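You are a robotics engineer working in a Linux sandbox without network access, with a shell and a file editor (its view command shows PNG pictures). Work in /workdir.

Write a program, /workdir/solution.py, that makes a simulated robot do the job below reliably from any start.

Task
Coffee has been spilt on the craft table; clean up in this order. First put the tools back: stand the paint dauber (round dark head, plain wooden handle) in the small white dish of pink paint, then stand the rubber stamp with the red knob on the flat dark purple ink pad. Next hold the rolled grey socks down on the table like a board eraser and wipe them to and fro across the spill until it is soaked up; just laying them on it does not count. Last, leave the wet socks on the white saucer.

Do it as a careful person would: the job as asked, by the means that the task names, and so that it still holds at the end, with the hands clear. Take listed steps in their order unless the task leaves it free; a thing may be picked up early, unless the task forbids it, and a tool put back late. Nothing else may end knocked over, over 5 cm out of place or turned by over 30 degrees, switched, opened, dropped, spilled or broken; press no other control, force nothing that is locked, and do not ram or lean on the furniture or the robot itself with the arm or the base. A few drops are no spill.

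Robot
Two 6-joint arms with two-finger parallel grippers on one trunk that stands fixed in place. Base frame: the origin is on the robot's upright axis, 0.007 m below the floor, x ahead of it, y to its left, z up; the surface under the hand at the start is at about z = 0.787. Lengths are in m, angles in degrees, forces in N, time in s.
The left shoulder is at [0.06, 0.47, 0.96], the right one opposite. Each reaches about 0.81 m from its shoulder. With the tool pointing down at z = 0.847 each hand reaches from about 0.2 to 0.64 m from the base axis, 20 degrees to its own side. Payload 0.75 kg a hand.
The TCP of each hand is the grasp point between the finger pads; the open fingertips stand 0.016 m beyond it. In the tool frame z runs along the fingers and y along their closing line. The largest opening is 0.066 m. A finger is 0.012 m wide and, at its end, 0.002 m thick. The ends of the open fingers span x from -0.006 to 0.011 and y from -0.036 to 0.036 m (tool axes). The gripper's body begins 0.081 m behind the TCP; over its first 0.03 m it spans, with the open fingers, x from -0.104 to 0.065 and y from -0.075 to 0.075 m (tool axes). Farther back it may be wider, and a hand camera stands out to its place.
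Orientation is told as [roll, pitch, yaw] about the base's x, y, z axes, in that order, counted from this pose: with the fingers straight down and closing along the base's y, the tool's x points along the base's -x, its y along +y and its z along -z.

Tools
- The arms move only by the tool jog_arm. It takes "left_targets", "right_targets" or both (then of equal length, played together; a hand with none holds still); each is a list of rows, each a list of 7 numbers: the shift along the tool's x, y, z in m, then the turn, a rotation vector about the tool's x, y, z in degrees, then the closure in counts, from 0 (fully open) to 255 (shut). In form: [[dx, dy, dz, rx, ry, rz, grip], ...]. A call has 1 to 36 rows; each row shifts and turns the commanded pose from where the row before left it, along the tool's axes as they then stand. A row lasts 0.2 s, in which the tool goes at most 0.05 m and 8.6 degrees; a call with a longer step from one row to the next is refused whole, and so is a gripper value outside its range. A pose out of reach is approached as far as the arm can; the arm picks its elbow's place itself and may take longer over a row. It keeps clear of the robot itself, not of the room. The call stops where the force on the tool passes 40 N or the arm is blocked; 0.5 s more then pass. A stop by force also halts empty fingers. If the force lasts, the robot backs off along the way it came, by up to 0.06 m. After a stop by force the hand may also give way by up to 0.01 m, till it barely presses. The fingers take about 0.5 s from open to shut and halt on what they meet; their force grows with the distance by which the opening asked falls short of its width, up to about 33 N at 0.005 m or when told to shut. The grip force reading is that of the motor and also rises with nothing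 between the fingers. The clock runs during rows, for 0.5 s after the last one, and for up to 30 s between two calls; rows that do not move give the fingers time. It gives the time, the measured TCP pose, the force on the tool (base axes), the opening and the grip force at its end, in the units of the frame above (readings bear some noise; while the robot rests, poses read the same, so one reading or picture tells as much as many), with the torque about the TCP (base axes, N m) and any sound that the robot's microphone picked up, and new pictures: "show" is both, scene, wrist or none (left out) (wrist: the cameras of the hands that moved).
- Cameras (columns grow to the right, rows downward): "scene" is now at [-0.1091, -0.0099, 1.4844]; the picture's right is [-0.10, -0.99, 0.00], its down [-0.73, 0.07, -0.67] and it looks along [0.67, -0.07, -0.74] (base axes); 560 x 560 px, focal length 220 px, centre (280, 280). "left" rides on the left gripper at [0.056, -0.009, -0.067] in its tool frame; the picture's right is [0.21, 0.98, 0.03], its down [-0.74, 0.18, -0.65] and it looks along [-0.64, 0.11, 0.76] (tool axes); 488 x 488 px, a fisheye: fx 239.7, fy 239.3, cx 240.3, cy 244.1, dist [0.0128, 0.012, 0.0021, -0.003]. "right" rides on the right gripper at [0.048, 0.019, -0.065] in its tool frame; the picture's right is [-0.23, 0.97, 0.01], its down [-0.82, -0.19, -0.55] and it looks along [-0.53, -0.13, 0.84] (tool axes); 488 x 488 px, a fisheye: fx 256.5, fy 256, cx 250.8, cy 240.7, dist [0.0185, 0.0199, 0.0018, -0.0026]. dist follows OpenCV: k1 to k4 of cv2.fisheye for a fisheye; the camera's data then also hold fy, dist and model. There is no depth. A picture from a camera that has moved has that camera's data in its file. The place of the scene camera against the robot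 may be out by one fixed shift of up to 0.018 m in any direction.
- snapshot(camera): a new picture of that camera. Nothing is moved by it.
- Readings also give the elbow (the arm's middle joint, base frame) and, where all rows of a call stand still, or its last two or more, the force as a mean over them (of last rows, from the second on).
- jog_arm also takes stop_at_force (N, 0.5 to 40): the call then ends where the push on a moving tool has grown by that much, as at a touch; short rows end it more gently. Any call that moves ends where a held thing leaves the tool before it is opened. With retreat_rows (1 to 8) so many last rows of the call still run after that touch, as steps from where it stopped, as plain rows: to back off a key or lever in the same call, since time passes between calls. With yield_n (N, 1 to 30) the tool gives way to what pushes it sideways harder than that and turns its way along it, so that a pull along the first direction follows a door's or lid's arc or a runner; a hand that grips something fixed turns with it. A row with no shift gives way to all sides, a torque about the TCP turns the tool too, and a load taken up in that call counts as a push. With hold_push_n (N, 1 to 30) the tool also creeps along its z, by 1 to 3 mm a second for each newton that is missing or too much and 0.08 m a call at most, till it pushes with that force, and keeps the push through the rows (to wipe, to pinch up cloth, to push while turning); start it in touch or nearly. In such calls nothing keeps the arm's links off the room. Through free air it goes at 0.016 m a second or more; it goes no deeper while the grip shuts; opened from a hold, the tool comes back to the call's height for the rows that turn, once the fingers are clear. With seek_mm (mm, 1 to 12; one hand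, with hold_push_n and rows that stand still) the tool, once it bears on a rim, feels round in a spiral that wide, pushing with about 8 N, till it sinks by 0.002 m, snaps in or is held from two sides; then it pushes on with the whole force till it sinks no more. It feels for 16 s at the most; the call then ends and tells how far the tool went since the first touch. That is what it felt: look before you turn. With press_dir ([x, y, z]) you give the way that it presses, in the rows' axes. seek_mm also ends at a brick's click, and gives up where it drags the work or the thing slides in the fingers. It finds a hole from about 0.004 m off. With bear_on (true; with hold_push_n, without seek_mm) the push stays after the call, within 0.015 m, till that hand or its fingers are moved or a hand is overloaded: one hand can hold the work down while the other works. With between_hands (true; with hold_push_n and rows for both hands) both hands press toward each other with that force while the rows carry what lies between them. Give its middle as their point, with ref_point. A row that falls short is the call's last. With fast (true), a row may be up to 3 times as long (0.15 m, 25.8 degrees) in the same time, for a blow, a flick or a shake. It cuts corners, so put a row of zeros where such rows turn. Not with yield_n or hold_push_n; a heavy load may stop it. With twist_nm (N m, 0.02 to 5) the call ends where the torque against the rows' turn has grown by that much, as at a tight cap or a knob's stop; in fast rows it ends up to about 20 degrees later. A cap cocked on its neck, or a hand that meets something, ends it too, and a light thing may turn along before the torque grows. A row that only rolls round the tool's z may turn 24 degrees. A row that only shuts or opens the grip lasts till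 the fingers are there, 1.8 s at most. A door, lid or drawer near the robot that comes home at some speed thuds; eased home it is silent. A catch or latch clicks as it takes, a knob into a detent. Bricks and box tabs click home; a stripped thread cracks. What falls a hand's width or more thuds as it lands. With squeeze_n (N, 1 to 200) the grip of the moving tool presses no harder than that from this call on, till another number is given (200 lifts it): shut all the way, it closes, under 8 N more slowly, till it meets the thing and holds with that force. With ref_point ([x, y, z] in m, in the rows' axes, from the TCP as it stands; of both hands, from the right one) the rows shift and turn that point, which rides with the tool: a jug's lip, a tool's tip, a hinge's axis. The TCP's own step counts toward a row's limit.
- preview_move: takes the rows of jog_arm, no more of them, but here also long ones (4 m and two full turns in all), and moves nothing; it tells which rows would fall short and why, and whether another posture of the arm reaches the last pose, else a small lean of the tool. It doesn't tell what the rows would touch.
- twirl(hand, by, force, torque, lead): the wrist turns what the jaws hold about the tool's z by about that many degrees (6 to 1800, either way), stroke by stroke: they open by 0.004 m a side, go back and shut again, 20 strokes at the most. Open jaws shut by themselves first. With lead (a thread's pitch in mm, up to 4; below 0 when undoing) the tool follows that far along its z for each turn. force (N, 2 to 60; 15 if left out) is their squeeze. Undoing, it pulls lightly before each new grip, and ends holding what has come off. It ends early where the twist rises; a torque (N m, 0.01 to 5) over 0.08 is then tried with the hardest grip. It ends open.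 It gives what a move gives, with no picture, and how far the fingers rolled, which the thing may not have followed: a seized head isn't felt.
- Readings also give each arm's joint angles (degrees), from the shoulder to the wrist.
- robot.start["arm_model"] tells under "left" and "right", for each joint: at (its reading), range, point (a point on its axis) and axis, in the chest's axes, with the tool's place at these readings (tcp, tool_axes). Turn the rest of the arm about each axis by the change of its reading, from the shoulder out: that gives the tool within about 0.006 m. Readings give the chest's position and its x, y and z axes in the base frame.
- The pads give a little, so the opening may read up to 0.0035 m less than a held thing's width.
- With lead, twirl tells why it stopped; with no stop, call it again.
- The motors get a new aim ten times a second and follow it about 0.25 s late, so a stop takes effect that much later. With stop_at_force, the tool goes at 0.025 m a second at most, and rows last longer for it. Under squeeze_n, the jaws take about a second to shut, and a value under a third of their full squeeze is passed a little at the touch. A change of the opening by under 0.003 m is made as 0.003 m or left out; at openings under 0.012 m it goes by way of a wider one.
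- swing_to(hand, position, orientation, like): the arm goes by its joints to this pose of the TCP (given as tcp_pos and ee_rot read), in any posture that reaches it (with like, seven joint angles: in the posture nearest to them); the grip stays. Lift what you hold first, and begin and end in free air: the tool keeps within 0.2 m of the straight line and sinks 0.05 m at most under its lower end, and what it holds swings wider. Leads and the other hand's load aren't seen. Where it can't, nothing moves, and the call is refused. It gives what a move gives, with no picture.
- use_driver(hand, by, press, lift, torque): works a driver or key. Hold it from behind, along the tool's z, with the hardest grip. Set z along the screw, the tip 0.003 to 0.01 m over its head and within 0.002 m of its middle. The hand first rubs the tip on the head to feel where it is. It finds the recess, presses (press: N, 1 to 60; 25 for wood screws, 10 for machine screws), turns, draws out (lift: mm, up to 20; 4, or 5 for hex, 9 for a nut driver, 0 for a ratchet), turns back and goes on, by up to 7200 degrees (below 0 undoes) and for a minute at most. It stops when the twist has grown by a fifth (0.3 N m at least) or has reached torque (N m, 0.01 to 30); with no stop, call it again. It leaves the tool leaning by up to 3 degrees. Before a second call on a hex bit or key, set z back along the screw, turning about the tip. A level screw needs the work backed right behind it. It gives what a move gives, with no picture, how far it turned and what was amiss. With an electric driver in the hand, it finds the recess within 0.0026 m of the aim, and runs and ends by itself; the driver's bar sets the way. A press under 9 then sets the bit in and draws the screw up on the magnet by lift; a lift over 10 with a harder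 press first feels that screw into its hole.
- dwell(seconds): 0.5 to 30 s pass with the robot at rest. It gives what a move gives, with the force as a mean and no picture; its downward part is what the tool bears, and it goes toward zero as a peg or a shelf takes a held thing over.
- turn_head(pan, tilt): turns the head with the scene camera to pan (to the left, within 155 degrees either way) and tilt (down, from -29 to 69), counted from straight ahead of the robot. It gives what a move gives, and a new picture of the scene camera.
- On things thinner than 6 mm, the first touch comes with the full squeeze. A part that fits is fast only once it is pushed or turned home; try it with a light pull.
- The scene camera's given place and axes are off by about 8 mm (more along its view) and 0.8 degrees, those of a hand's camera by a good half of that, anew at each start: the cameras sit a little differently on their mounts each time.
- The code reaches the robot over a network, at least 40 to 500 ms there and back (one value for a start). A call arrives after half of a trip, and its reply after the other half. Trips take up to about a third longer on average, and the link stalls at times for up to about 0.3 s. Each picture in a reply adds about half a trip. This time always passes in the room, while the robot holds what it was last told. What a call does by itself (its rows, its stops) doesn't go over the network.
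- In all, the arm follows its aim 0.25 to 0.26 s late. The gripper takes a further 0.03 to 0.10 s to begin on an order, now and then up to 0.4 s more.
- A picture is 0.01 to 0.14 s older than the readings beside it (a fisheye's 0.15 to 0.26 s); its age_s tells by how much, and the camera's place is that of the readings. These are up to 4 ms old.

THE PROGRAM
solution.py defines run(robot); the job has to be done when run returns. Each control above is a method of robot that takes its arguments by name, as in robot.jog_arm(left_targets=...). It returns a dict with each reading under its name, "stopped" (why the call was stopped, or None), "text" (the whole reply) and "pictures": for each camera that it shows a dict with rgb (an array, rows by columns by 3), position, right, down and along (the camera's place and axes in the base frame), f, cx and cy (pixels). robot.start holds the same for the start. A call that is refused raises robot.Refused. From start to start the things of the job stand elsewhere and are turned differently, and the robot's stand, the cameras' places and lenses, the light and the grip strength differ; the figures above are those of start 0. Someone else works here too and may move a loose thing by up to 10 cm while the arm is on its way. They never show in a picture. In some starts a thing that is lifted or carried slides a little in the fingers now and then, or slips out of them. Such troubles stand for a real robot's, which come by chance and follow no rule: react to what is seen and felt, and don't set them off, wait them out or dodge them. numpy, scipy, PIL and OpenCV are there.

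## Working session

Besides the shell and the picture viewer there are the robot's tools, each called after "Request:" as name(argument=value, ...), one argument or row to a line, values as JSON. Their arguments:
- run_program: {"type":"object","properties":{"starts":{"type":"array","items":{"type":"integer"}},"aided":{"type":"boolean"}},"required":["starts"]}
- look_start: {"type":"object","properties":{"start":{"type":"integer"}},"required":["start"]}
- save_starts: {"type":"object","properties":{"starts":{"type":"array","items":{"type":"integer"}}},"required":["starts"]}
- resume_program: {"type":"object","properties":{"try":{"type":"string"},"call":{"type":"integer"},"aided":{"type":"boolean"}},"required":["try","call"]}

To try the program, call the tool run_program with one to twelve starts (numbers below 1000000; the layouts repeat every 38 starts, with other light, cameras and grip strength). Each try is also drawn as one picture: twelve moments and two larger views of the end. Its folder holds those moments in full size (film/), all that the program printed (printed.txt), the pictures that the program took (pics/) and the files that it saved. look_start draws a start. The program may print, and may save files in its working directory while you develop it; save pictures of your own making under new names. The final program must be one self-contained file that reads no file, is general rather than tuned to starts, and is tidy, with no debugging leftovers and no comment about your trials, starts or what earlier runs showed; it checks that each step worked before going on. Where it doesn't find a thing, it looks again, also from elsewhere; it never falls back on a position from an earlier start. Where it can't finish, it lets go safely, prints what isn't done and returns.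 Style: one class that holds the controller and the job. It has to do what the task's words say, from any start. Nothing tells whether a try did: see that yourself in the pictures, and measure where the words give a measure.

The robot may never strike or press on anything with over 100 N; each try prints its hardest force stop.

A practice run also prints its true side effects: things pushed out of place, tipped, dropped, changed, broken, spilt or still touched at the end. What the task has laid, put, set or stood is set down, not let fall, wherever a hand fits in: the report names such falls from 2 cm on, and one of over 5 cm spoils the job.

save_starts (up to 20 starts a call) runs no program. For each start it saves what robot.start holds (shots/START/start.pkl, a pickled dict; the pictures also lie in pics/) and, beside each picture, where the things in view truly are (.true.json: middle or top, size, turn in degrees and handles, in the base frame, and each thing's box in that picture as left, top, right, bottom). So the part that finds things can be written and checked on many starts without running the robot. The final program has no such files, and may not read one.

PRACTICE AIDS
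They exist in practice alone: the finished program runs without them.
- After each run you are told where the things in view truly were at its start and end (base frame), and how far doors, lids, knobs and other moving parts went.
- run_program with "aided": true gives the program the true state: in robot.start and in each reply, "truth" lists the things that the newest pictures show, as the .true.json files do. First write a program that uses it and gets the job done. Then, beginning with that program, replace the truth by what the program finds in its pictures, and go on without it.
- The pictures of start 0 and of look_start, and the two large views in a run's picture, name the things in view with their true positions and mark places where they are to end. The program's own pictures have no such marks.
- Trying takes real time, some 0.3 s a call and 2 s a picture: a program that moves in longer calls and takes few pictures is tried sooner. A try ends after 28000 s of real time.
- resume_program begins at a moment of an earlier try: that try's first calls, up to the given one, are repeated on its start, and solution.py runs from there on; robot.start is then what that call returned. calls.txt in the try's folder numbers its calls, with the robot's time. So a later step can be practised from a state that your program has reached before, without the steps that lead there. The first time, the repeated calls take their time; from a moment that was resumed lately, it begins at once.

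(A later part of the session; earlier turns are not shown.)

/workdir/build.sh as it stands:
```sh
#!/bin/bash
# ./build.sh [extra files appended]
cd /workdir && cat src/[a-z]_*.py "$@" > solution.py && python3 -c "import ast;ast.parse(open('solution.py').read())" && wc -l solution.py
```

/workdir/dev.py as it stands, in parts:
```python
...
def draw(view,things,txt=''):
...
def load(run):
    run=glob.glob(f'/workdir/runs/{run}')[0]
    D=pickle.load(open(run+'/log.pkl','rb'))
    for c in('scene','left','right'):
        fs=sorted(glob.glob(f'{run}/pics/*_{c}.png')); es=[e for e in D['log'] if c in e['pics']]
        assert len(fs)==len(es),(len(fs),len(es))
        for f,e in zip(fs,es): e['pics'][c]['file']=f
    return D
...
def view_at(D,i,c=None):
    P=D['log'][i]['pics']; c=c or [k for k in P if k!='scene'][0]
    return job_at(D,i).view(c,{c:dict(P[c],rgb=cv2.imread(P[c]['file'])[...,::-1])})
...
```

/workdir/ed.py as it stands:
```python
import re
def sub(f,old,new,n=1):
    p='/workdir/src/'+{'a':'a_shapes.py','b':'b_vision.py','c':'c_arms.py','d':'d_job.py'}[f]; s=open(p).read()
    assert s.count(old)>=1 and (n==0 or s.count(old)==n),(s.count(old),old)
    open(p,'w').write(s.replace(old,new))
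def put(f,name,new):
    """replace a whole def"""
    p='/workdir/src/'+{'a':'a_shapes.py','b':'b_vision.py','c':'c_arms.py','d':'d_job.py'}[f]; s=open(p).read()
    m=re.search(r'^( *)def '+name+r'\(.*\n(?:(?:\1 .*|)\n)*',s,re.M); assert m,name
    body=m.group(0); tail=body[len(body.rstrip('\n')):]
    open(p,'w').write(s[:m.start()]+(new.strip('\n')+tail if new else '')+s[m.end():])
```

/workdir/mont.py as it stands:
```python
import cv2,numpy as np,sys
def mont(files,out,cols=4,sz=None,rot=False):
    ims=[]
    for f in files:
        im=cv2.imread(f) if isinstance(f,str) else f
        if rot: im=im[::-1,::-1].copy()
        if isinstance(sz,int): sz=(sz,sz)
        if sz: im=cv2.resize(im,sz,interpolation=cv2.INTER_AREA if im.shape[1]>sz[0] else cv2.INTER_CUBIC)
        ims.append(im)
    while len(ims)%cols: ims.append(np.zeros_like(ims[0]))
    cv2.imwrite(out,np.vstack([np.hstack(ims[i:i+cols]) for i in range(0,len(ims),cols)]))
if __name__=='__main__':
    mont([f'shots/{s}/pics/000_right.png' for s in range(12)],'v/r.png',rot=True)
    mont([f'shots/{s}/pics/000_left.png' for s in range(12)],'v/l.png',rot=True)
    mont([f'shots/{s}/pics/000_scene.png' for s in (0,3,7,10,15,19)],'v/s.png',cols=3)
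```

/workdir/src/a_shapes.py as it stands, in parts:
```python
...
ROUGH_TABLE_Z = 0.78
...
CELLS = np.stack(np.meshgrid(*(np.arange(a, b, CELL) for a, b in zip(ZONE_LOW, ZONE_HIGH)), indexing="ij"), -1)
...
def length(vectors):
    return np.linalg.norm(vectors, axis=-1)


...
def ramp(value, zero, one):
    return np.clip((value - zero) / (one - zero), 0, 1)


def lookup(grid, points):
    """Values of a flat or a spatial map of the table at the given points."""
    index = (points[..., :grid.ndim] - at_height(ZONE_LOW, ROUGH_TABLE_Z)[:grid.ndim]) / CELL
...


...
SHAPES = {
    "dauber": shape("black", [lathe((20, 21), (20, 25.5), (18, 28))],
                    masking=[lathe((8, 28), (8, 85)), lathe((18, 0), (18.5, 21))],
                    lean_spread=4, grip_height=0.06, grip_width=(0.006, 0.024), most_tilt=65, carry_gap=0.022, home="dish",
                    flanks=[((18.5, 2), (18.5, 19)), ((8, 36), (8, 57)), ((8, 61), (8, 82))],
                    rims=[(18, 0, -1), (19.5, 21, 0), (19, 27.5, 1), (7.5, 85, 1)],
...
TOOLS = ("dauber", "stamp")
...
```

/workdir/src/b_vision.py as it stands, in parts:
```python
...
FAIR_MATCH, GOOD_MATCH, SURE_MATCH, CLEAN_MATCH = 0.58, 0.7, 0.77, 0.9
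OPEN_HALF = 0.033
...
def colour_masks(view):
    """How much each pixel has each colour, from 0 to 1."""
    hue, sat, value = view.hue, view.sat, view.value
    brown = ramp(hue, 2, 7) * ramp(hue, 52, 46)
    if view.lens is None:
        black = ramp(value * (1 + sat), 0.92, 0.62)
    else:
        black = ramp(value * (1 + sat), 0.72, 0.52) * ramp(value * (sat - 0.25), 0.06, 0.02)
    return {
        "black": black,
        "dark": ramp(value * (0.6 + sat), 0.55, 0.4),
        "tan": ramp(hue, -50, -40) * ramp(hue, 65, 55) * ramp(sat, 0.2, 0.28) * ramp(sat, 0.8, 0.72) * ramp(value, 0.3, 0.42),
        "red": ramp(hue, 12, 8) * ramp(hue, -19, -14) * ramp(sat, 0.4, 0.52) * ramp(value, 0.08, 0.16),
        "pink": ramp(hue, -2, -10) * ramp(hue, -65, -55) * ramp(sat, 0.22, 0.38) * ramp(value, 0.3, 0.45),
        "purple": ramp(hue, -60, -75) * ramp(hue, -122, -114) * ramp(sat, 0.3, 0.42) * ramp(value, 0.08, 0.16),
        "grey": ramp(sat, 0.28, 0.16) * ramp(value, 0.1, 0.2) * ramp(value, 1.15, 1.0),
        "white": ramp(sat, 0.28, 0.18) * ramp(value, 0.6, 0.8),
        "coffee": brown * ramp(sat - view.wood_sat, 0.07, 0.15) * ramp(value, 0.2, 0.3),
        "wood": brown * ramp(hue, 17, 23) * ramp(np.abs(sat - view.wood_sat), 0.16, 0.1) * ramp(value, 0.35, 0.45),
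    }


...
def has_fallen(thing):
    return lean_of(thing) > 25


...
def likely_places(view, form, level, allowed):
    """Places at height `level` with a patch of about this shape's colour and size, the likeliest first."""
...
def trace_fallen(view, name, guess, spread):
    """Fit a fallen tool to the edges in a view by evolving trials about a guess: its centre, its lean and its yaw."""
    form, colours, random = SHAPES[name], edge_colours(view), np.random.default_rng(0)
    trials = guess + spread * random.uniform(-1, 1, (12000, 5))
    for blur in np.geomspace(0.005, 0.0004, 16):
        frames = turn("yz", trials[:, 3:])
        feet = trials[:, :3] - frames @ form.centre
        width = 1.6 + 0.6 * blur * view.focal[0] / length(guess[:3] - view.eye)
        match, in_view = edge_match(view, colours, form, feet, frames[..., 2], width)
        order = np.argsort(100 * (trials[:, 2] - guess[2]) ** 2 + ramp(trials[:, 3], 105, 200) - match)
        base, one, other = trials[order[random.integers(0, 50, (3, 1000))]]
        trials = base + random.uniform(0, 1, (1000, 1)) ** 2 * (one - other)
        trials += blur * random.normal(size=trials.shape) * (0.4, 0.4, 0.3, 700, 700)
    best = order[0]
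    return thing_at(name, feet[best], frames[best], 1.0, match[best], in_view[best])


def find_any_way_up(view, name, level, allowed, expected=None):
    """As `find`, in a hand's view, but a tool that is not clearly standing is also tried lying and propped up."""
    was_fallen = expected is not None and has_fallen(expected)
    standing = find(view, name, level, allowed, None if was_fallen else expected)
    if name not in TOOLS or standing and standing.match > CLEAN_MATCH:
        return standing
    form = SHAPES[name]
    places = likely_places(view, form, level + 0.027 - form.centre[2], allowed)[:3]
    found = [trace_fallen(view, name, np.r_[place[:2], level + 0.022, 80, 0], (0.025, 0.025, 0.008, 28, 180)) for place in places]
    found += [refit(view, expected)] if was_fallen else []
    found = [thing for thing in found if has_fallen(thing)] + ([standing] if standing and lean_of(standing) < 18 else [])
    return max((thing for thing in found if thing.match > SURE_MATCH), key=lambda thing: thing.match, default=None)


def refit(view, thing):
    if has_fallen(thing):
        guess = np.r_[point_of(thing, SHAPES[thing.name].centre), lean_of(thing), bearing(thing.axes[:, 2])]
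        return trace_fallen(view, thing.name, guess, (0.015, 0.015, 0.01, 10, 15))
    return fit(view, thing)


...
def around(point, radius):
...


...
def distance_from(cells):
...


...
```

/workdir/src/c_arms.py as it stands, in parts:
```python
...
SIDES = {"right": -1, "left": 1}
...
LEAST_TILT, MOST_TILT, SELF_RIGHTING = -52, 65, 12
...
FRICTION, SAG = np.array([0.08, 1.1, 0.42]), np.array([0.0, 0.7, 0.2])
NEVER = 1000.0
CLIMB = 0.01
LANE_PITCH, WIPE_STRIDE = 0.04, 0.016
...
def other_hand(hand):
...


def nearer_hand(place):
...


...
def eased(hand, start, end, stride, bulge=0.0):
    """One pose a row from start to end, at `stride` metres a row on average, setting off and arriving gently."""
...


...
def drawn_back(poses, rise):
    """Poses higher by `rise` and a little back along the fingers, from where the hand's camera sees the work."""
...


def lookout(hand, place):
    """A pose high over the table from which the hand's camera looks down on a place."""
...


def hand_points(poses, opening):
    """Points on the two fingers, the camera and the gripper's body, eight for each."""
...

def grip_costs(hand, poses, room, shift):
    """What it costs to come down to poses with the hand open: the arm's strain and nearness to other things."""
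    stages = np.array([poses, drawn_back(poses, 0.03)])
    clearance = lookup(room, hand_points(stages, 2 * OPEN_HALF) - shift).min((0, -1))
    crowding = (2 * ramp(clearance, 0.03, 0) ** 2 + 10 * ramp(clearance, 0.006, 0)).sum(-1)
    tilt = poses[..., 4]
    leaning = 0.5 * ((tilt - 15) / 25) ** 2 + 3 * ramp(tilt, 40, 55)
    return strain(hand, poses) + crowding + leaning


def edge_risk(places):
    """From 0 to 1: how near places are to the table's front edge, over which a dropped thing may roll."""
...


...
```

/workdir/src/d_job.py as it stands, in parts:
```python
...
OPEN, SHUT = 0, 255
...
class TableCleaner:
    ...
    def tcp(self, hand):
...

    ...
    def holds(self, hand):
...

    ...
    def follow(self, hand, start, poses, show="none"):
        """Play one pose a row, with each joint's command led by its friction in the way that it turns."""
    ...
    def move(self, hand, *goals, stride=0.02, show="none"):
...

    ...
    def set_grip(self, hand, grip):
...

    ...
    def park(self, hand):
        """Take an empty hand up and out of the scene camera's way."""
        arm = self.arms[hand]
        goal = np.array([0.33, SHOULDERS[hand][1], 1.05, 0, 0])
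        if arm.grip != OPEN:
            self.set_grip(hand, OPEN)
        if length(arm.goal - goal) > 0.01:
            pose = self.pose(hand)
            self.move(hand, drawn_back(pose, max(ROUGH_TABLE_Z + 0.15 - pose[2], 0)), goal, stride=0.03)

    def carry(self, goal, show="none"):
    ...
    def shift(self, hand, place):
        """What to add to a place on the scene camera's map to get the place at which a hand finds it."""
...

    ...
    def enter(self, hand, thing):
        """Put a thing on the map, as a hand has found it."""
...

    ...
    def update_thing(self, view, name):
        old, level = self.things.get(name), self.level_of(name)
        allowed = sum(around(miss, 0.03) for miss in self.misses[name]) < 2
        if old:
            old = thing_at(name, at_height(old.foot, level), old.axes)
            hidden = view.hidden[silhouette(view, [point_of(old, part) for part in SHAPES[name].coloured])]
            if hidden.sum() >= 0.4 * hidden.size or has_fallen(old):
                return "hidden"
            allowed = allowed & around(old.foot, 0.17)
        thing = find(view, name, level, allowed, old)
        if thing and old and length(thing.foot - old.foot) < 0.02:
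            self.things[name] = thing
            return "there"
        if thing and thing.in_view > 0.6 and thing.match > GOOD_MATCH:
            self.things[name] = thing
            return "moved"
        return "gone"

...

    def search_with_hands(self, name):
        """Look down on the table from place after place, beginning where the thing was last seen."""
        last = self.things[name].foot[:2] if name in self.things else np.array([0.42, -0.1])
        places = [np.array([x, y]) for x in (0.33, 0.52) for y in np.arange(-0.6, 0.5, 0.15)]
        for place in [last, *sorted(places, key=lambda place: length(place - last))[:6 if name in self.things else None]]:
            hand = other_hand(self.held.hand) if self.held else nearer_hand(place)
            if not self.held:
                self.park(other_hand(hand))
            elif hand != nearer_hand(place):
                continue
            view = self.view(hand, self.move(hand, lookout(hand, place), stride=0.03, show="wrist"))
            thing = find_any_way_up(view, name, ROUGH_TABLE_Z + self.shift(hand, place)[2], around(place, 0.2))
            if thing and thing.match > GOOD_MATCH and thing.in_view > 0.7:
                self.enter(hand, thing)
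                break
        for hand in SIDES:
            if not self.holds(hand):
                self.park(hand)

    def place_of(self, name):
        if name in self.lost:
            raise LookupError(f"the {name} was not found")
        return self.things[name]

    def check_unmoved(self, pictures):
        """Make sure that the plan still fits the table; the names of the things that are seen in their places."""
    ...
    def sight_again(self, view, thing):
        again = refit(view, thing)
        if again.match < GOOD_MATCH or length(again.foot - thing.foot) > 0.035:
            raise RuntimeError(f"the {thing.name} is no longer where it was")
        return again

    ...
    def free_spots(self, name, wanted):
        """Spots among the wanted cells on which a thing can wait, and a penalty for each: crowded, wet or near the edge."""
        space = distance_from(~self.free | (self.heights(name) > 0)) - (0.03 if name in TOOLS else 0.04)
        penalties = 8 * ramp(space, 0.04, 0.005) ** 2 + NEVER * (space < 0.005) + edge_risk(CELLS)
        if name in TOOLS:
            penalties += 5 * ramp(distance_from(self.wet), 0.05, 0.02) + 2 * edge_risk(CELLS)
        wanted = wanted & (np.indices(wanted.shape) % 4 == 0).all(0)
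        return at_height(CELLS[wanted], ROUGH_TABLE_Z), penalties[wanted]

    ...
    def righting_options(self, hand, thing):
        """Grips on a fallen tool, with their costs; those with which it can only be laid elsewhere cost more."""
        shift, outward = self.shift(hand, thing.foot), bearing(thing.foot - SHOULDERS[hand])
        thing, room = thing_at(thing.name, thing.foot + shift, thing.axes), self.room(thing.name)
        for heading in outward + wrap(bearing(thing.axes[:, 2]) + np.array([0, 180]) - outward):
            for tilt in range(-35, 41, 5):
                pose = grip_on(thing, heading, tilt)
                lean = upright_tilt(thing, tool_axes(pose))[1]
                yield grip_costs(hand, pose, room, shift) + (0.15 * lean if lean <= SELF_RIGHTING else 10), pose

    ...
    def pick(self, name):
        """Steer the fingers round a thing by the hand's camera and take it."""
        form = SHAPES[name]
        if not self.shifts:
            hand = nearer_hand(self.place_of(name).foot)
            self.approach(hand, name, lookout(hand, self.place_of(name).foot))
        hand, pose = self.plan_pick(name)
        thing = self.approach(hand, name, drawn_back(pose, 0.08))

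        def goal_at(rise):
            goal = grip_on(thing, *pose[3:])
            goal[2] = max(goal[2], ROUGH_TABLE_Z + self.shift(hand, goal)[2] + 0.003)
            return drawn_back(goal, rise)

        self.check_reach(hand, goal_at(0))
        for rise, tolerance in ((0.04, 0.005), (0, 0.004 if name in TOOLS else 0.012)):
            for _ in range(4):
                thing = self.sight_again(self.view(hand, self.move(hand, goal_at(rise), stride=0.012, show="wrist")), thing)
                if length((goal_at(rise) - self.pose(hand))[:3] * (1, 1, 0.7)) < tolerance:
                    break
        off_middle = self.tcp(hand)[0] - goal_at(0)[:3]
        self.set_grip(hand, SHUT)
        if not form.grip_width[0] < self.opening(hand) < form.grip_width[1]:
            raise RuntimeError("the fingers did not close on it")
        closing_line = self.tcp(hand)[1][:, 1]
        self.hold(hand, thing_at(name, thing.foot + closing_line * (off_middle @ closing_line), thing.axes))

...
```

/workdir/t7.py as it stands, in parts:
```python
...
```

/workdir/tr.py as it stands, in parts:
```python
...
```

View /workdir/v/a.png

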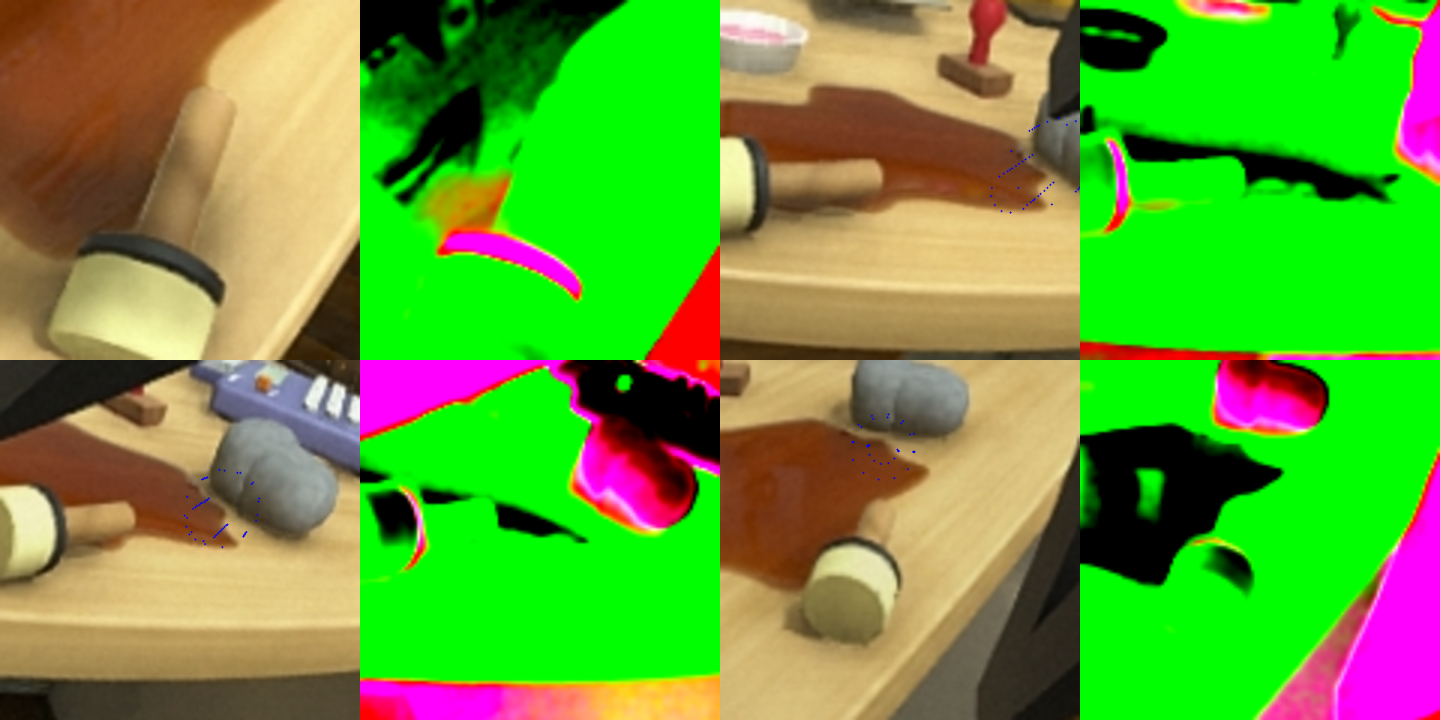

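```bash
cd /workdir && cat runs/007_start5/printed.txt | cut -c1-200 | head -20; python3 tr.py 007_start5 14 90 d | cut -c1-170 | grep -v "scene dau" | head -110
```

```text
dauber: it slipped out of the fingers
dauber: it slipped out of the fingers
dauber: the dauber lies differently than was thought
dauber: it slipped out of the fingers
dauber: the dauber lies differently than was thought
dauber: stopped in row 5 (right hand): the force on the tool passed its limit at 48 N (the readings are from after the stop); the commanded pose is now the measured one
dauber: stopped in row 6 (right hand): the force on the tool passed its limit at 40 N (the readings are from after the stop); the commanded pose is now the measured one
dauber: stopped in row 6 (right hand): the force on the tool passed its limit at 42 N (the readings are from after the stop); the commanded pose is now the measured one
dauber: stopped in row 6 (right hand): the force on the tool passed its limit at 46 N (the readings are from after the stop); the commanded pose is now the measured one
Not done: the dauber not on the dish; the stamp not on the pad; the socks not on the saucer; the coffee not soaked up
#14 r to [.594 -.18 .916 28 19] miss [1.3 . -3.6] F24 op .0659 T[.571 -.202 .792] 102
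#15 t45.8 > let_go
xx deliver ('it slipped out of the fingers')
#16 t47.3 > survey
#18 t51.3 > search_with_hands dauber
#19 r to [.545 -.19 .94 30 8. ] miss [-.8 -1.6 -.9] F25 op .0659
#20 t6.9 > pick dauber
#20 plan_pick = (right [.572 -.22 .79 87 4. ])
#21 r to [.57 -.261 .87 87 4. ] miss [-2.9 -1.1 -2.1] F7 op .0659
#21 sight = <dauber [.58 -.159 .804] m.88 v1.00 lean 105 yaw 85 err [9. 43. 48.]>
#22 r to [.573 -.244 .832 85 4. ] miss [.5 -1.6 -1.3] F19 op .0659
#22 sight_again = <dauber [.579 -.16 .805] m.88 v1.00 lean 105 yaw 86 err [8. 42. 49.]>
#23 r to [.575 -.225 .793 86 4. ] miss [1.1 -.4 3.3] F25 op .0652
#23 sight_again = <dauber [.58 -.157 .806] m.76 v1.00 lean 107 yaw 85 err [9. 45. 5.]>
#24 r to [.575 -.221 .792 85 4. ] miss [2.3 -3.1 4.3] F15 op .0655
#24 sight_again = <dauber [.58 -.158 .805] m.73 v1.00 lean 106 yaw 85 err [9. 44. 49.]>
#25 r to [.575 -.222 .792 84.75 4. ] miss [1.8 -1.9 4.3] F19 op .0655
#25 sight_again = <dauber [.58 -.158 .806] m.76 v1.00 lean 106 yaw 85 err [9. 44. 5.]>
#26 t79.2 > deliver T[.57 -.199 .792] 101
#26 t79.2 > put_by
#27 r to [.572 -.219 .822 84.75 4. ] miss [-8.2 3.7 -11.9] F13 op .0144 T[.562 -.196 .806] 101
!! 28 jog_arm stopped in row 8 (right hand): the held thing left the tool; the commanded pose is now the measured one [] T[.579 -.257 .792] 102
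#28 t83.7 > let_go
xx deliver ('it slipped out of the fingers')
#29 t85.3 > survey
#31 t89.8 > pick dauber
#31 plan_pick = (right [.568 -.31 .839 63 3. ])
#32 r to [.554 -.338 .919 63 3. ] miss [-2. -2. 1.4] F7 op .0659
xx pick ('the dauber lies differently than was thought')
#32 t95.2 > survey
#34 t101.0 > pick dauber
#34 plan_pick = (right [.583 -.275 .793 74 15. ])
#35 r to [.578 -.291 .873 74 15. ] miss [-2.2 .1 -3.7] F6 op .0659
#35 sight = <dauber [.594 -.216 .806] m.84 v1.00 lean 104 yaw 75 err [15. 41. 5.]>
#36 r to [.575 -.285 .836 75 15. ] miss [.9 .3 -2.5] F6 op .0659
#36 sight_again = <dauber [.594 -.215 .803] m.85 v1.00 lean 103 yaw 75 err [15. 42. 47.]>
#37 r to [.578 -.276 .794 74 15. ] miss [.3 -.2 1.3] F20 op .0655
#37 sight_again = <dauber [.594 -.216 .804] m.84 v1.00 lean 105 yaw 75 err [15. 41. 48.]>
#38 t115.2 > deliver T[.582 -.256 .793] 101
#38 t115.2 > put_by
#39 r to [.58 -.275 .82 74 15. ] miss [. 1.3 -3.8] F10 op .0137 T[.583 -.255 .814] 101
#40 r to [.534 -.314 .821 -55 15. ] miss [3.5 1.2 2.6] F15 op .0137 T[.55 -.329 .824] 103
#40 scene sta:.91 soc:.93 dis:1.00 pad:.98 sau:.99
#40 t123.2 > lower_to_touch right [.534 -.314 .799 -55 15. ]
#41 r to [.534 -.314 .813 -55 15. ] miss [-2.4 -1.3 -. ] F7 op .0137 T[.544 -.331 .813] 103
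#42 r to [.534 -.314 .809 -55 15. ] miss [-2.7 -.6 -2. ] F8 op .0137 T[.544 -.33 .807] 103
#43 r to [.534 -.314 .805 -55 15. ] miss [-2.3 -.4 -1.7] F7 op .0137 T[.544 -.33 .803] 103
#44 r to [.534 -.314 .801 -55 15. ] miss [-2.6 -.6 -1.9] F10 op .0137 T[.544 -.33 .799] 103
#45 r to [.534 -.314 .797 -55 15. ] miss [-1.7 . -1.3] F9 op .0137 T[.544 -.33 .796] 103
#46 r to [.534 -.314 .793 -55 15. ] miss [-1.2 -.2 .9] F12 op .0137 T[.545 -.33 .794] 103
#47 r to [.534 -.314 .789 -55 15. ] miss [.1 . 4.8] F14 op .0137 T[.546 -.329 .794] 103
#48 r to [.534 -.314 .793 -55 15. ] miss [.1 .1 . ] F13 op .0137
#48 t132.0 > let_go
#50 r to [.522 -.306 .865 -55 15. ] miss [.9 -.3 -.3] F8 op .0659 T[.549 -.333 .795] 90
#50 t135.8 > survey
#52 t139.8 > pick dauber
#52 plan_pick = (right [.531 -.308 .788 124 -35. ])
#53 r to [.51 -.278 .868 124 -35. ] miss [-3. -1.2 -2.2] F6 op .0659
#53 sight = <dauber [.572 -.364 .788] m.82 v1.00 lean 93 yaw -53 err [23. -31. 2.]>
#54 r to [.519 -.294 .828 126 -35. ] miss [-.3 .5 -1.1] F6 op .0659
#54 sight_again = <dauber [.569 -.365 .79 ] m.83 v1.00 lean 93 yaw -54 err [2. -32. 22.]>
#55 r to [.529 -.309 .789 125 -35. ] miss [1.4 1.8 .6] F15 op .0659
#55 sight_again = <dauber [.568 -.366 .792] m.75 v1.00 lean 95 yaw -55 err [19. -33. 24.]>
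#56 t157.3 > deliver T[.552 -.331 .796] 90
#56 t157.3 > put_by
!! 57 jog_arm stopped in row 4 (right hand): the held thing left the tool; the commanded pose is now the measured one [] T[.549 -.395 .792] 102
#57 t159.8 > let_go
xx deliver ('it slipped out of the fingers')
#58 t161.4 > survey
#60 t168.6 > pick dauber
#60 plan_pick = (right [.532 -.31 .821 -54 4. ])
#61 r to [.508 -.276 .901 -54 4. ] miss [-1.3 -1.5 -4. ] F6 op .0659
xx pick ('the dauber lies differently than was thought')
#61 t174.0 > survey
#63 t18.9 > pick dauber
#63 plan_pick = (right [.526 -.398 .785 22 5. ])
#64 r to [.521 -.4 .865 22 5. ] miss [-2.3 .3 -1.5] F6 op .0659
#64 sight = <dauber [.592 -.383 .803] m.81 v1.00 lean 104 yaw 17 err [43. 12. 43.]>
#65 r to [.53 -.401 .832 16 5. ] miss [.3 1.4 -.8] F16 op .0659
#65 sight_again = <dauber [.591 -.383 .803] m.79 v1.00 lean 105 yaw 18 err [42. 12. 43.]>
!! 66 jog_arm stopped in row 5 (right hand): the force on the tool passed its limit at 48 N 
xx pick ('stopped in row 5 (right hand): the force on the tool passed its limit at 48 N 
#66 t192.4 > survey
#68 t196.0 > pick dauber
#68 plan_pick = (right [.533 -.401 .792 16 1. ])
#69 r to [.522 -.404 .872 16 1. ] miss [-1.3 .1 -1.8] F7 op .0659
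#69 sight = <dauber [.592 -.382 .803] m.81 v1.00 lean 105 yaw 17 err [43. 13. 43.]>
#70 r to [.528 -.402 .831 17 1. ] miss [-1.1 .5 -3.2] F11 op .0659
#70 sight_again = <dauber [.592 -.384 .803] m.80 v1.00 lean 105 yaw 16 err [43. 11. 43.]>
!! 71 jog_arm stopped in row 6 (right hand): the force on the tool passed its limit at 40 N 
xx pick ('stopped in row 6 (right hand): the force on the tool passed its limit at 40 N 
#71 t207.3 > survey
#73 t21.8 > pick dauber
#73 plan_pick = (right [.533 -.401 .791 17 1. ])
#74 r to [.523 -.404 .871 17 1. ] miss [-4.1 -2.4 -.9] F7 op .0659
#74 sight = <dauber [.593 -.382 .802] m.80 v1.00 lean 105 yaw 17 err [44. 13. 42.]>
#75 r to [.529 -.402 .831 16 1. ] miss [.1 -1.1 -.5] F14 op .0659
#75 sight_again = <dauber [.592 -.383 .803] m.81 v1.00 lean 105 yaw 17 err [43. 12. 43.]>
!! 76 jog_arm stopped in row 6 (right hand): the force on the tool passed its limit at 42 N 
xx pick ('stopped in row 6 (right hand): the force on the tool passed its limit at 42 N 
#76 t222.7 > survey
#78 t226.1 > pick dauber
#78 plan_pick = (right [.534 -.4 .791 16 1. ])
#79 r to [.523 -.404 .871 16 1. ] miss [-4.3 -1. -3.5] F7 op .0659
#79 sight = <dauber [.592 -.383 .804] m.81 v1.00 lean 105 yaw 17 err [43. 12. 44.]>
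#80 r to [.528 -.403 .832 16 1. ] miss [2.9 .8 -.4] F7 op .0659
#80 sight_again = <dauber [.592 -.384 .804] m.81 v1.00 lean 106 yaw 17 err [43. 11. 44.]>
!! 81 jog_arm stopped in row 6 (right hand): the force on the tool passed its limit at 46 N 
xx pick ('stopped in row 6 (right hand): the force on the tool passed its limit at 46 N 
mounts {'right': array([-.005, . , .001]), 'left': array([-.001, -.002, -.001])} cpu 46926079 time 241.6
```

```bash
cd /workdir && cat > t14.py <<'E'
from dev import *
for run,idx in (('007_start5',(8,9,10,11,25,26,27,28,37,38,39,55,56,57)),):
  D=load(run)
  for i in idx:
    r=D['log'][i]['r']
    if 'right_tcp_pos' not in r: continue
    T=D['log'][i]['truth']['paint dauber']
    print(i,r['time'],r['right_tcp_pos'],r['right_ee_rot'],r['right_opening'],r['right_finger_force'],r['right_ft_force'],T['centre'],T['tilt'],T['foot_top_z'], r.get('sound'))
print(D['log'][57]['r']['text'])
ims=[draw(view_at(D,i),[],str(i)) for i in (25,37,55,65)]
mont(ims,'v/a.png',4,400)
E
python3 t14.py; ls runs/007_start5 runs/007_start5/film
```

```text
8 23.2 [0.5293, -0.336, 0.8322] [0.4, -19.4, 17.9] 0.0659 0.1 [15.9, 4.3, -5.4] [0.526, -0.336, 0.818] 0 [0.776, 0.861] None
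9 24.9 [0.5292, -0.3357, 0.8325] [0.3, -19.4, 17.8] 0.0144 33.0 [13.6, 3.3, 0.4] [0.526, -0.336, 0.819] 1 [0.776, 0.861] None
10 26.4 [0.5301, -0.3351, 0.8543] [0.0, -20.0, 17.8] 0.0144 33.0 [0.7, -0.9, -10.8] [0.527, -0.336, 0.84] 1 [0.797, 0.883] None
11 29.4 [0.5953, -0.1809, 0.8553] [0.1, -19.3, 28.6] 0.0144 32.8 [-20.3, -11.6, -0.9] [0.593, -0.183, 0.842] 1 [0.799, 0.885] None
25 76.8 [0.5763, -0.2237, 0.7966] [-0.3, -40.1, 85.0] 0.0655 0.0 [16.3, -2.5, 8.7] [0.571, -0.202, 0.792] 102 [0.756, 0.828] None
26 79.2 [0.5719, -0.2193, 0.7959] [0.6, -40.0, 84.4] 0.0144 32.8 [5.5, -0.8, 7.7] [0.57, -0.199, 0.792] 101 [0.757, 0.828] None
27 80.9 [0.5637, -0.2156, 0.8098] [2.2, -39.4, 83.8] 0.0144 32.6 [9.9, 1.7, -9.0] [0.562, -0.196, 0.806] 101 [0.771, 0.841] None
28 83.7 [0.5663, -0.3026, 0.841] [-0.2, -13.4, 62.8] 0.0 25.6 [3.1, -0.3, 0.6] [0.579, -0.257, 0.792] 102 [0.756, 0.828] None
37 113.1 [0.578, -0.2758, 0.7952] [0.2, -14.7, 74.7] 0.0655 0.1 [-17.7, -7.3, 6.9] [0.579, -0.257, 0.792] 102 [0.756, 0.828] None
38 115.2 [0.58, -0.2747, 0.7952] [-0.4, -15.1, 74.8] 0.0137 32.7 [-8.7, -3.0, 6.4] [0.582, -0.256, 0.793] 101 [0.757, 0.828] None
39 116.8 [0.58, -0.2734, 0.8166] [0.0, -14.9, 74.8] 0.0137 32.8 [0.9, -0.2, -9.7] [0.583, -0.255, 0.814] 101 [0.778, 0.849] None
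55 155.2 [0.5304, -0.3071, 0.7899] [0.2, 35.3, 125.6] 0.0659 0.0 [-12.4, -7.1, 5.9] [0.549, -0.333, 0.795] 90 [0.768, 0.823] None
56 157.3 [0.5313, -0.3075, 0.7899] [0.0, 35.3, 125.5] 0.013 33.5 [-13.2, -8.5, 5.7] [0.552, -0.331, 0.796] 90 [0.768, 0.824] None
57 159.8 [0.5313, -0.3079, 0.8192] [0.1, 35.2, 125.5] 0.0 25.6 [-6.9, -4.5, 1.1] [0.549, -0.395, 0.792] 102 [0.761, 0.824] None
time: 159.8
left_tcp_pos: [0.3266, 0.4717, 1.0536]
left_ee_rot: [-1.2, -0.7, 0.1]
left_ft_force: [0.6, -0.8, 1.4]
left_wrist_torque: [0.01, 0.24, 0.0]
left_opening: 0.0659
left_finger_force: 0.0
left_joint angles: [-1.2, -17.9, 0.0, 109.9, 1.2, 87.3, -1.2]
left_elbow: [0.0249, 0.4689, 1.264]
right_tcp_pos: [0.5313, -0.3079, 0.8192]
right_ee_rot: [0.1, 35.2, 125.5]
right_ft_force: [-6.9, -4.5, 1.1]
right_wrist_torque: [0.21, -0.15, 0.22]
right_opening: 0.0
right_finger_force: 25.6
right_joint angles: [32.3, 38.9, 0.0, 86.5, -41.6, 60.2, -70.0]
right_elbow: [0.2581, -0.3448, 1.1558]
right joints allow a turn about the tool's z of: [240.0, -100.0]
chest position: [-0.0, 0.0, 0.9601]
chest axes: [[1.0, 0.0, 0.0], [0.0, 1.0, 0.0], [0.0, 0.0, 1.0]]
head pan, tilt: [-3.3, 57.2]
stopped in row 4 (right hand): the held thing left the tool; the commanded pose is now the measured one
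runs/007_start5:
calls.txt
film
film.png
log.pkl
pics
printed.txt
solution.py
trace.txt

runs/007_start5/film:
00_0s.png
01_16s.png
02_36s.png
03_61s.png
04_84s.png
05_101s.png
06_113s.png
07_140s.png
08_169s.png
09_196s.png
10_211s.png
11_242s.png
```

View /workdir/v/a.png

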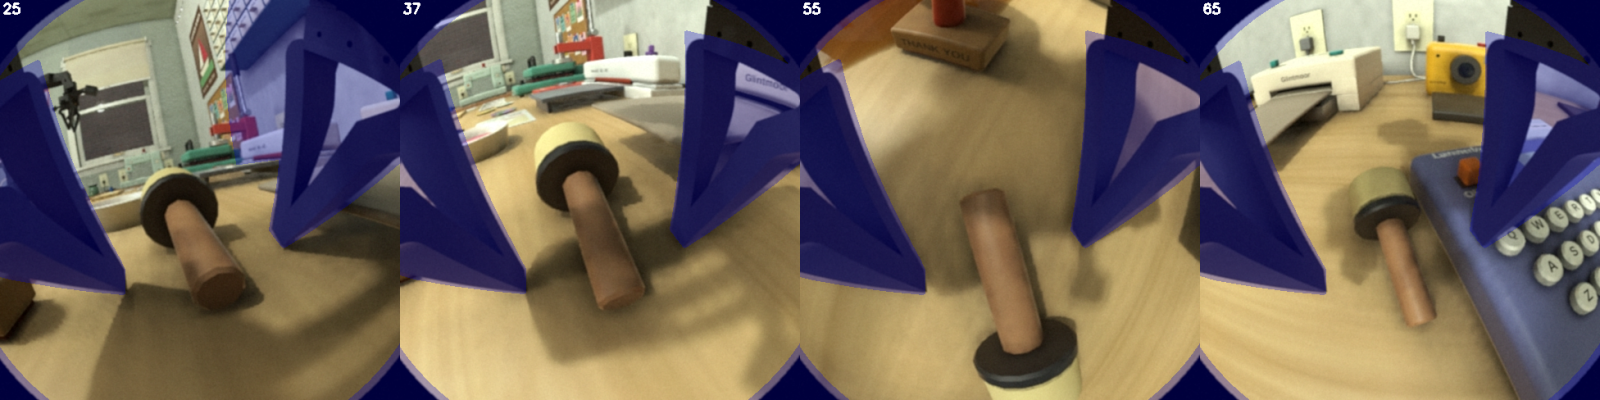

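```bash
cd /workdir && cat > e1.py <<'E'
from ed import *
# scene: a moved thing must be on the table
sub('d','allowed = allowed & around(old.foot, 0.17)\n','allowed = allowed & around(old.foot, 0.17) & (distance_from(self.free) < SHAPES[name].extent)\n')
sub('d','if thing and thing.in_view > 0.6 and thing.match > GOOD_MATCH:','if thing and thing.in_view > 0.6 and thing.match > GOOD_MATCH and lookup(allowed, thing.foot[None])[0]:')
sub('d','allowed = sum(around(miss, 0.03) for miss in self.misses[name]) < 2','allowed = sum((around(miss, 0.03) for miss in self.misses[name]), np.zeros(self.free.shape)) < 2')
# fallen detection
sub('b','ramp(hue, 65, 55) * ramp(sat, 0.2, 0.28)','ramp(hue, 80, 68) * ramp(sat, 0.13, 0.21)')
sub('b','places = likely_places(view, form, level + 0.027 - form.centre[2], allowed)[:3]','places = likely_places(view, form, level + 0.027 - form.centre[2], allowed)')
sub('b','''        order = np.argsort(100 * (trials[:, 2] - guess[2]) ** 2 + ramp(trials[:, 3], 105, 200) - match)
''','''        match -= ramp(trials[:, 3], 105, 200) + 0.05 * ramp(trials[:, 3], 80, 65)
        order = np.argsort(100 * (trials[:, 2] - guess[2]) ** 2 - match)
''')
put('d','search_with_hands','''
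    def search_with_hands(self, name):
        """Look down on the table from place after place, beginning where the thing was last seen."""
        def look_at(place, radius):
            view = self.view(hand, self.move(hand, lookout(hand, place), stride=0.03, show="wrist"))
            thing = find_any_way_up(view, name, ROUGH_TABLE_Z + self.shift(hand, place)[2], around(place, radius))
            return thing if thing and thing.match > GOOD_MATCH else None

        last = self.things[name].foot[:2] if name in self.things else np.array([0.42, -0.1])
        places = [np.array([x, y]) for x in (0.33, 0.52) for y in np.arange(-0.6, 0.5, 0.15)]
        for place in [last, *sorted(places, key=lambda place: length(place - last))[:6 if name in self.things else None]]:
            hand = other_hand(self.held.hand) if self.held else nearer_hand(place)
            if not self.held:
                self.park(other_hand(hand))
            elif hand != nearer_hand(place):
                continue
            glimpse = look_at(place, 0.2)
            found = glimpse and look_at(glimpse.foot, 0.08)
            if found and found.in_view > 0.7:
                self.enter(hand, found)
                break
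        for hand in SIDES:
            if not self.holds(hand):
                self.park(hand)
''')
sub('d','if again.match < GOOD_MATCH or length','if again.match < (FAIR_MATCH if has_fallen(thing) else GOOD_MATCH) or length')
sub('c','def grip_costs(hand, poses, room, shift):','def grip_costs(hand, poses, room, shift, opening=2 * OPEN_HALF):')
sub('c','hand_points(stages, 2 * OPEN_HALF)','hand_points(stages, opening)')
sub('d','''                yield grip_costs(hand, pose, room, shift) + (0.15 * lean if lean <= SELF_RIGHTING else 10), pose''',
'''                cost = grip_costs(hand, pose, room, shift, SHAPES[thing.name].grip_width[1] + NARROW_PLAY)
                yield cost + (0.15 * lean if lean <= SELF_RIGHTING else 10), pose''')
sub('c','NEVER = 1000.0\n','NARROW_PLAY = 0.012\nNEVER = 1000.0\n')
sub('d','''        for rise, tolerance in ((0.04, 0.005), (0, 0.004 if name in TOOLS else 0.012)):
''','''        for rise, tolerance in ((0.04, 0.005), (0.028 if has_fallen(thing) else 0, 0.004 if name in TOOLS else 0.012)):
''')
sub('d','''        off_middle = self.tcp(hand)[0] - goal_at(0)[:3]
''','''        if has_fallen(thing):
            self.set_grip(hand, round(SHUT * (1 - (form.grip_width[1] + NARROW_PLAY) / (2 * OPEN_HALF))))
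            self.follow(hand, self.pose(hand), eased(hand, self.pose(hand), goal_at(0), 0.006))
        off_middle = self.tcp(hand)[0] - goal_at(0)[:3]
''')
sub('d','''        if arm.grip != OPEN:
            self.set_grip(hand, OPEN)
        if length(arm.goal - goal) > 0.01:
            pose = self.pose(hand)
            self.move(hand, drawn_back(pose, max(ROUGH_TABLE_Z + 0.15 - pose[2], 0)), goal, stride=0.03)
''','''        if arm.grip == SHUT:
            self.set_grip(hand, OPEN)
        if length(arm.goal - goal) > 0.01:
            pose = self.pose(hand)
            self.move(hand, drawn_back(pose, max(ROUGH_TABLE_Z + 0.15 - pose[2], 0)), goal, stride=0.03)
        if arm.grip != OPEN:
            self.set_grip(hand, OPEN)
''')
sub('d','penalties += 5 * ramp(distance_from(self.wet), 0.05, 0.02) + 2 * edge_risk(CELLS)','penalties += 5 * ramp(distance_from(self.wet), 0.05, 0.02) + 2 * edge_risk(CELLS) + ramp(space, 0.08, 0.03)')
E
python3 e1.py && ./build.sh debug_tail.py && cat t12.py t13.py && time python3 t7.py | tail -22
```

```text
1408 solution.py
from dev import *
import re
# collect hand views with a fallen tool
out=[]
for run in sorted(glob.glob('runs/'+sys.argv[1]+'*')):
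    D=load(run[5:])
    for i,e in enumerate(D['log']):
        for h in SIDES:
            if h in e['pics'] and i:
                for n in TOOLS:
                    T=e['truth'][TN[n]]
                    if T['tilt']>25 and length(np.array(T['centre'])-e['r'][h+'_tcp_pos'])<.25: out.append((run[5:],i,h,n))
pickle.dump(out,open('v/fallen.pkl','wb')); print(len(out))
from dev import *
C=pickle.load(open('v/fallen.pkl','rb'))[eval(sys.argv[1])]; ims=[]; Ds={}
for run,i,h,n in C:
    D=Ds.setdefault(run,None) or load(run); Ds[run]=D
    v=view_at(D,i,h); T=D['log'][i]['truth'][TN[n]]; c=np.array(T['centre']); t0=time.time()
    t=find_any_way_up(v,n,T['foot_top_z'][0],around(c,.12))
    txt=f"{run[9:]}#{i} T{T['tilt']}"
    if t: txt+=f" L{lean_of(t):.0f} m{t.match:.2f} v{t.in_view:.1f}"; mid=point_of(t,(0,0,.0425 if n=='dauber' else .036)); print(txt,'yaw',round(bearing(t.axes[:,2])),T['yaw'],((mid-c)*1000).round(),round(time.time()-t0,1))
    else: print(txt,None)
    im=draw(v,[t])[::-1,::-1].copy(); x,y=project(v,c)
    im=cv2.resize(cv2.getRectSubPix(im,(180,180),(float(np.clip(x,90,398)),float(np.clip(y,90,398))))[::-1,::-1],(266,266),interpolation=cv2.INTER_CUBIC); cv2.putText(im,txt,(2,12),0,.42,(255,255,255),1); ims.append(im)
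mont(ims,'v/a.png',6)
0 wet1138 | dau r hd49 t45 c3.7 home2.9 relay7.3 | sta r hd31 t25 c0.1 home1001.1 relay3.8@[0.38 0.08] | soc r hd20 t30 c0.9 home1022.7 relay23.3@[ 0.4 -0. ] 3.0
1 wet1111 | dau l hd-56 t40 c1.5 home1.0 relay1006.5 | sta l hd-48 t40 c1.2 home0.7 relay1005.9 | soc r hd7 t30 c0.4 home1042.7 relay23.4@[ 0.44 -0.01] 3.9
2 wet1074 | dau r hd39 t20 c0.0 home0.7 relay8.9 | sta r hd-16 t45 c2.0 home2.5 relay6.6 | soc r hd88 t25 c0.5 home23.4 relay23.3@[ 0.39 -0.04] 3.9
3 wet1013 | dau r hd47 t25 c0.4 home0.8 relay12.3 | sta r hd78 t40 c0.7 home1.1 relay8.4 | soc r hd54 t20 c0.2 home23.6 relay23.7 4.0
4 wet1037 | dau r hd32 t25 c0.1 home0.9 relay9.2 | sta r hd-14 t45 c1.9 home2.3 relay8.1 | soc r hd-28 t10 c0.1 home23.3 relay23.7 3.6
5 wet945 | dau r hd16 t25 c0.1 home0.7 relay10.2 | sta r hd1 t30 c0.2 home0.5 relay5.5 | soc r hd103 t15 c0.2 home1024.8 relay23.5@[ 0.37 -0.09] 3.6
6 wet1079 | dau r hd22 t40 c0.7 home1.3 relay6.5 | sta r hd33 t25 c0.1 home1001.5 relay5.0@[0.37 0.08] | soc r hd36 t15 c0.0 home1024.8 relay23.1@[ 0.43 -0.04] 3.8
7 wet1032 | dau l hd-62 t45 c3.0 home2.3 relay16.7 | sta l hd-31 t25 c0.4 home0.1 relay1005.8 | soc r hd-58 t15 c0.4 home1044.8 relay23.2@[ 0.42 -0.02] 4.9
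8 wet1122 | dau r hd38 t30 c0.2 home0.8 relay8.7 | sta r hd31 t15 c0.0 home1001.6 relay9.3@[ 0.41 -0.1 ] | soc r hd113 t35 c0.7 home20.5 relay23.9 3.8
9 wet990 | dau r hd11 t40 c1.1 home1.6 relay5.6 | sta r hd35 t35 c0.4 home1001.3 relay4.3@[0.41 0.09] | soc r hd97 t15 c0.5 home1024.8 relay23.3@[ 0.4  -0.02] 3.5
10 wet1049 | dau r hd4 t15 c0.0 home0.6 relay1006.7 | sta r hd11 t15 c0.0 home0.0 relay6.2 | soc r hd-24 t5 c0.1 home22.3 relay24.4 3.2
11 wet1069 | dau l hd-52 t40 c1.1 home1.0 relay1005.7 | sta l hd-28 t35 c1.0 home0.5 relay1004.6 | soc r hd97 t15 c0.3 home1044.8 relay23.1@[ 0.42 -0.03] 4.8
12 wet1096 | dau r hd38 t25 c0.1 home0.8 relay6.8 | sta r hd-33 t40 c0.7 home1.5 relay6.7 | soc r hd-79 t35 c0.8 home20.0 relay23.6 3.7
13 wet1073 | dau r hd56 t30 c0.2 home1.1 relay12.2 | sta r hd94 t45 c2.0 home2.7 relay9.9 | soc r hd77 t20 c0.2 home23.6 relay23.6@[ 0.35 -0.11] 3.6
14 wet1116 | dau r hd24 t20 c0.0 home0.7 relay6.4 | sta r hd-12 t35 c0.6 home0.4 relay5.5 | soc r hd162 t30 c1.0 home21.9 relay23.5 3.9
15 wet1089 | dau r hd11 t40 c0.7 home1.7 relay8.3 | sta r hd25 t25 c0.3 home0.2 relay7.0 | soc r hd-31 t15 c0.2 home1024.8 relay23.5@[ 0.38 -0.08] 4.1
16 wet1130 | dau l hd-45 t40 c0.9 home1.1 relay8.2 | sta r hd76 t40 c1.2 home1001.6 relay6.2@[0.56 0.01] | soc r hd67 t15 c0.1 home1044.8 relay23.1@[ 0.41 -0.05] 4.1
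17 wet1098 | dau r hd-6 t40 c1.0 home1001.9 relay6.5@[0.48 0.09] | sta r hd-12 t40 c0.6 home1001.9 relay5.7@[0.48 0.09] | soc r hd-13 t25 c0.8 home1043.9 relay23.2@[ 0.42 -0.01] 3.8
18 wet1068 | dau r hd66 t30 c0.2 home1.2 relay5.7 | sta r hd41 t20 c0.0 home1001.0 relay4.6@[0.38 0.05] | soc r hd85 t15 c0.3 home1024.8 relay23.3@[ 0.37 -0.03] 4.1
19 wet1083 | dau r hd-6 t45 c1.9 home3.1 relay10.4 | sta r hd-51 t15 c0.3 home1001.0 relay8.7@[ 0.44 -0.08] | soc r hd27 t25 c0.8 home23.2 relay23.6 3.3
real	1m17.183s
user	1m15.913s
sys	0m1.061s
```

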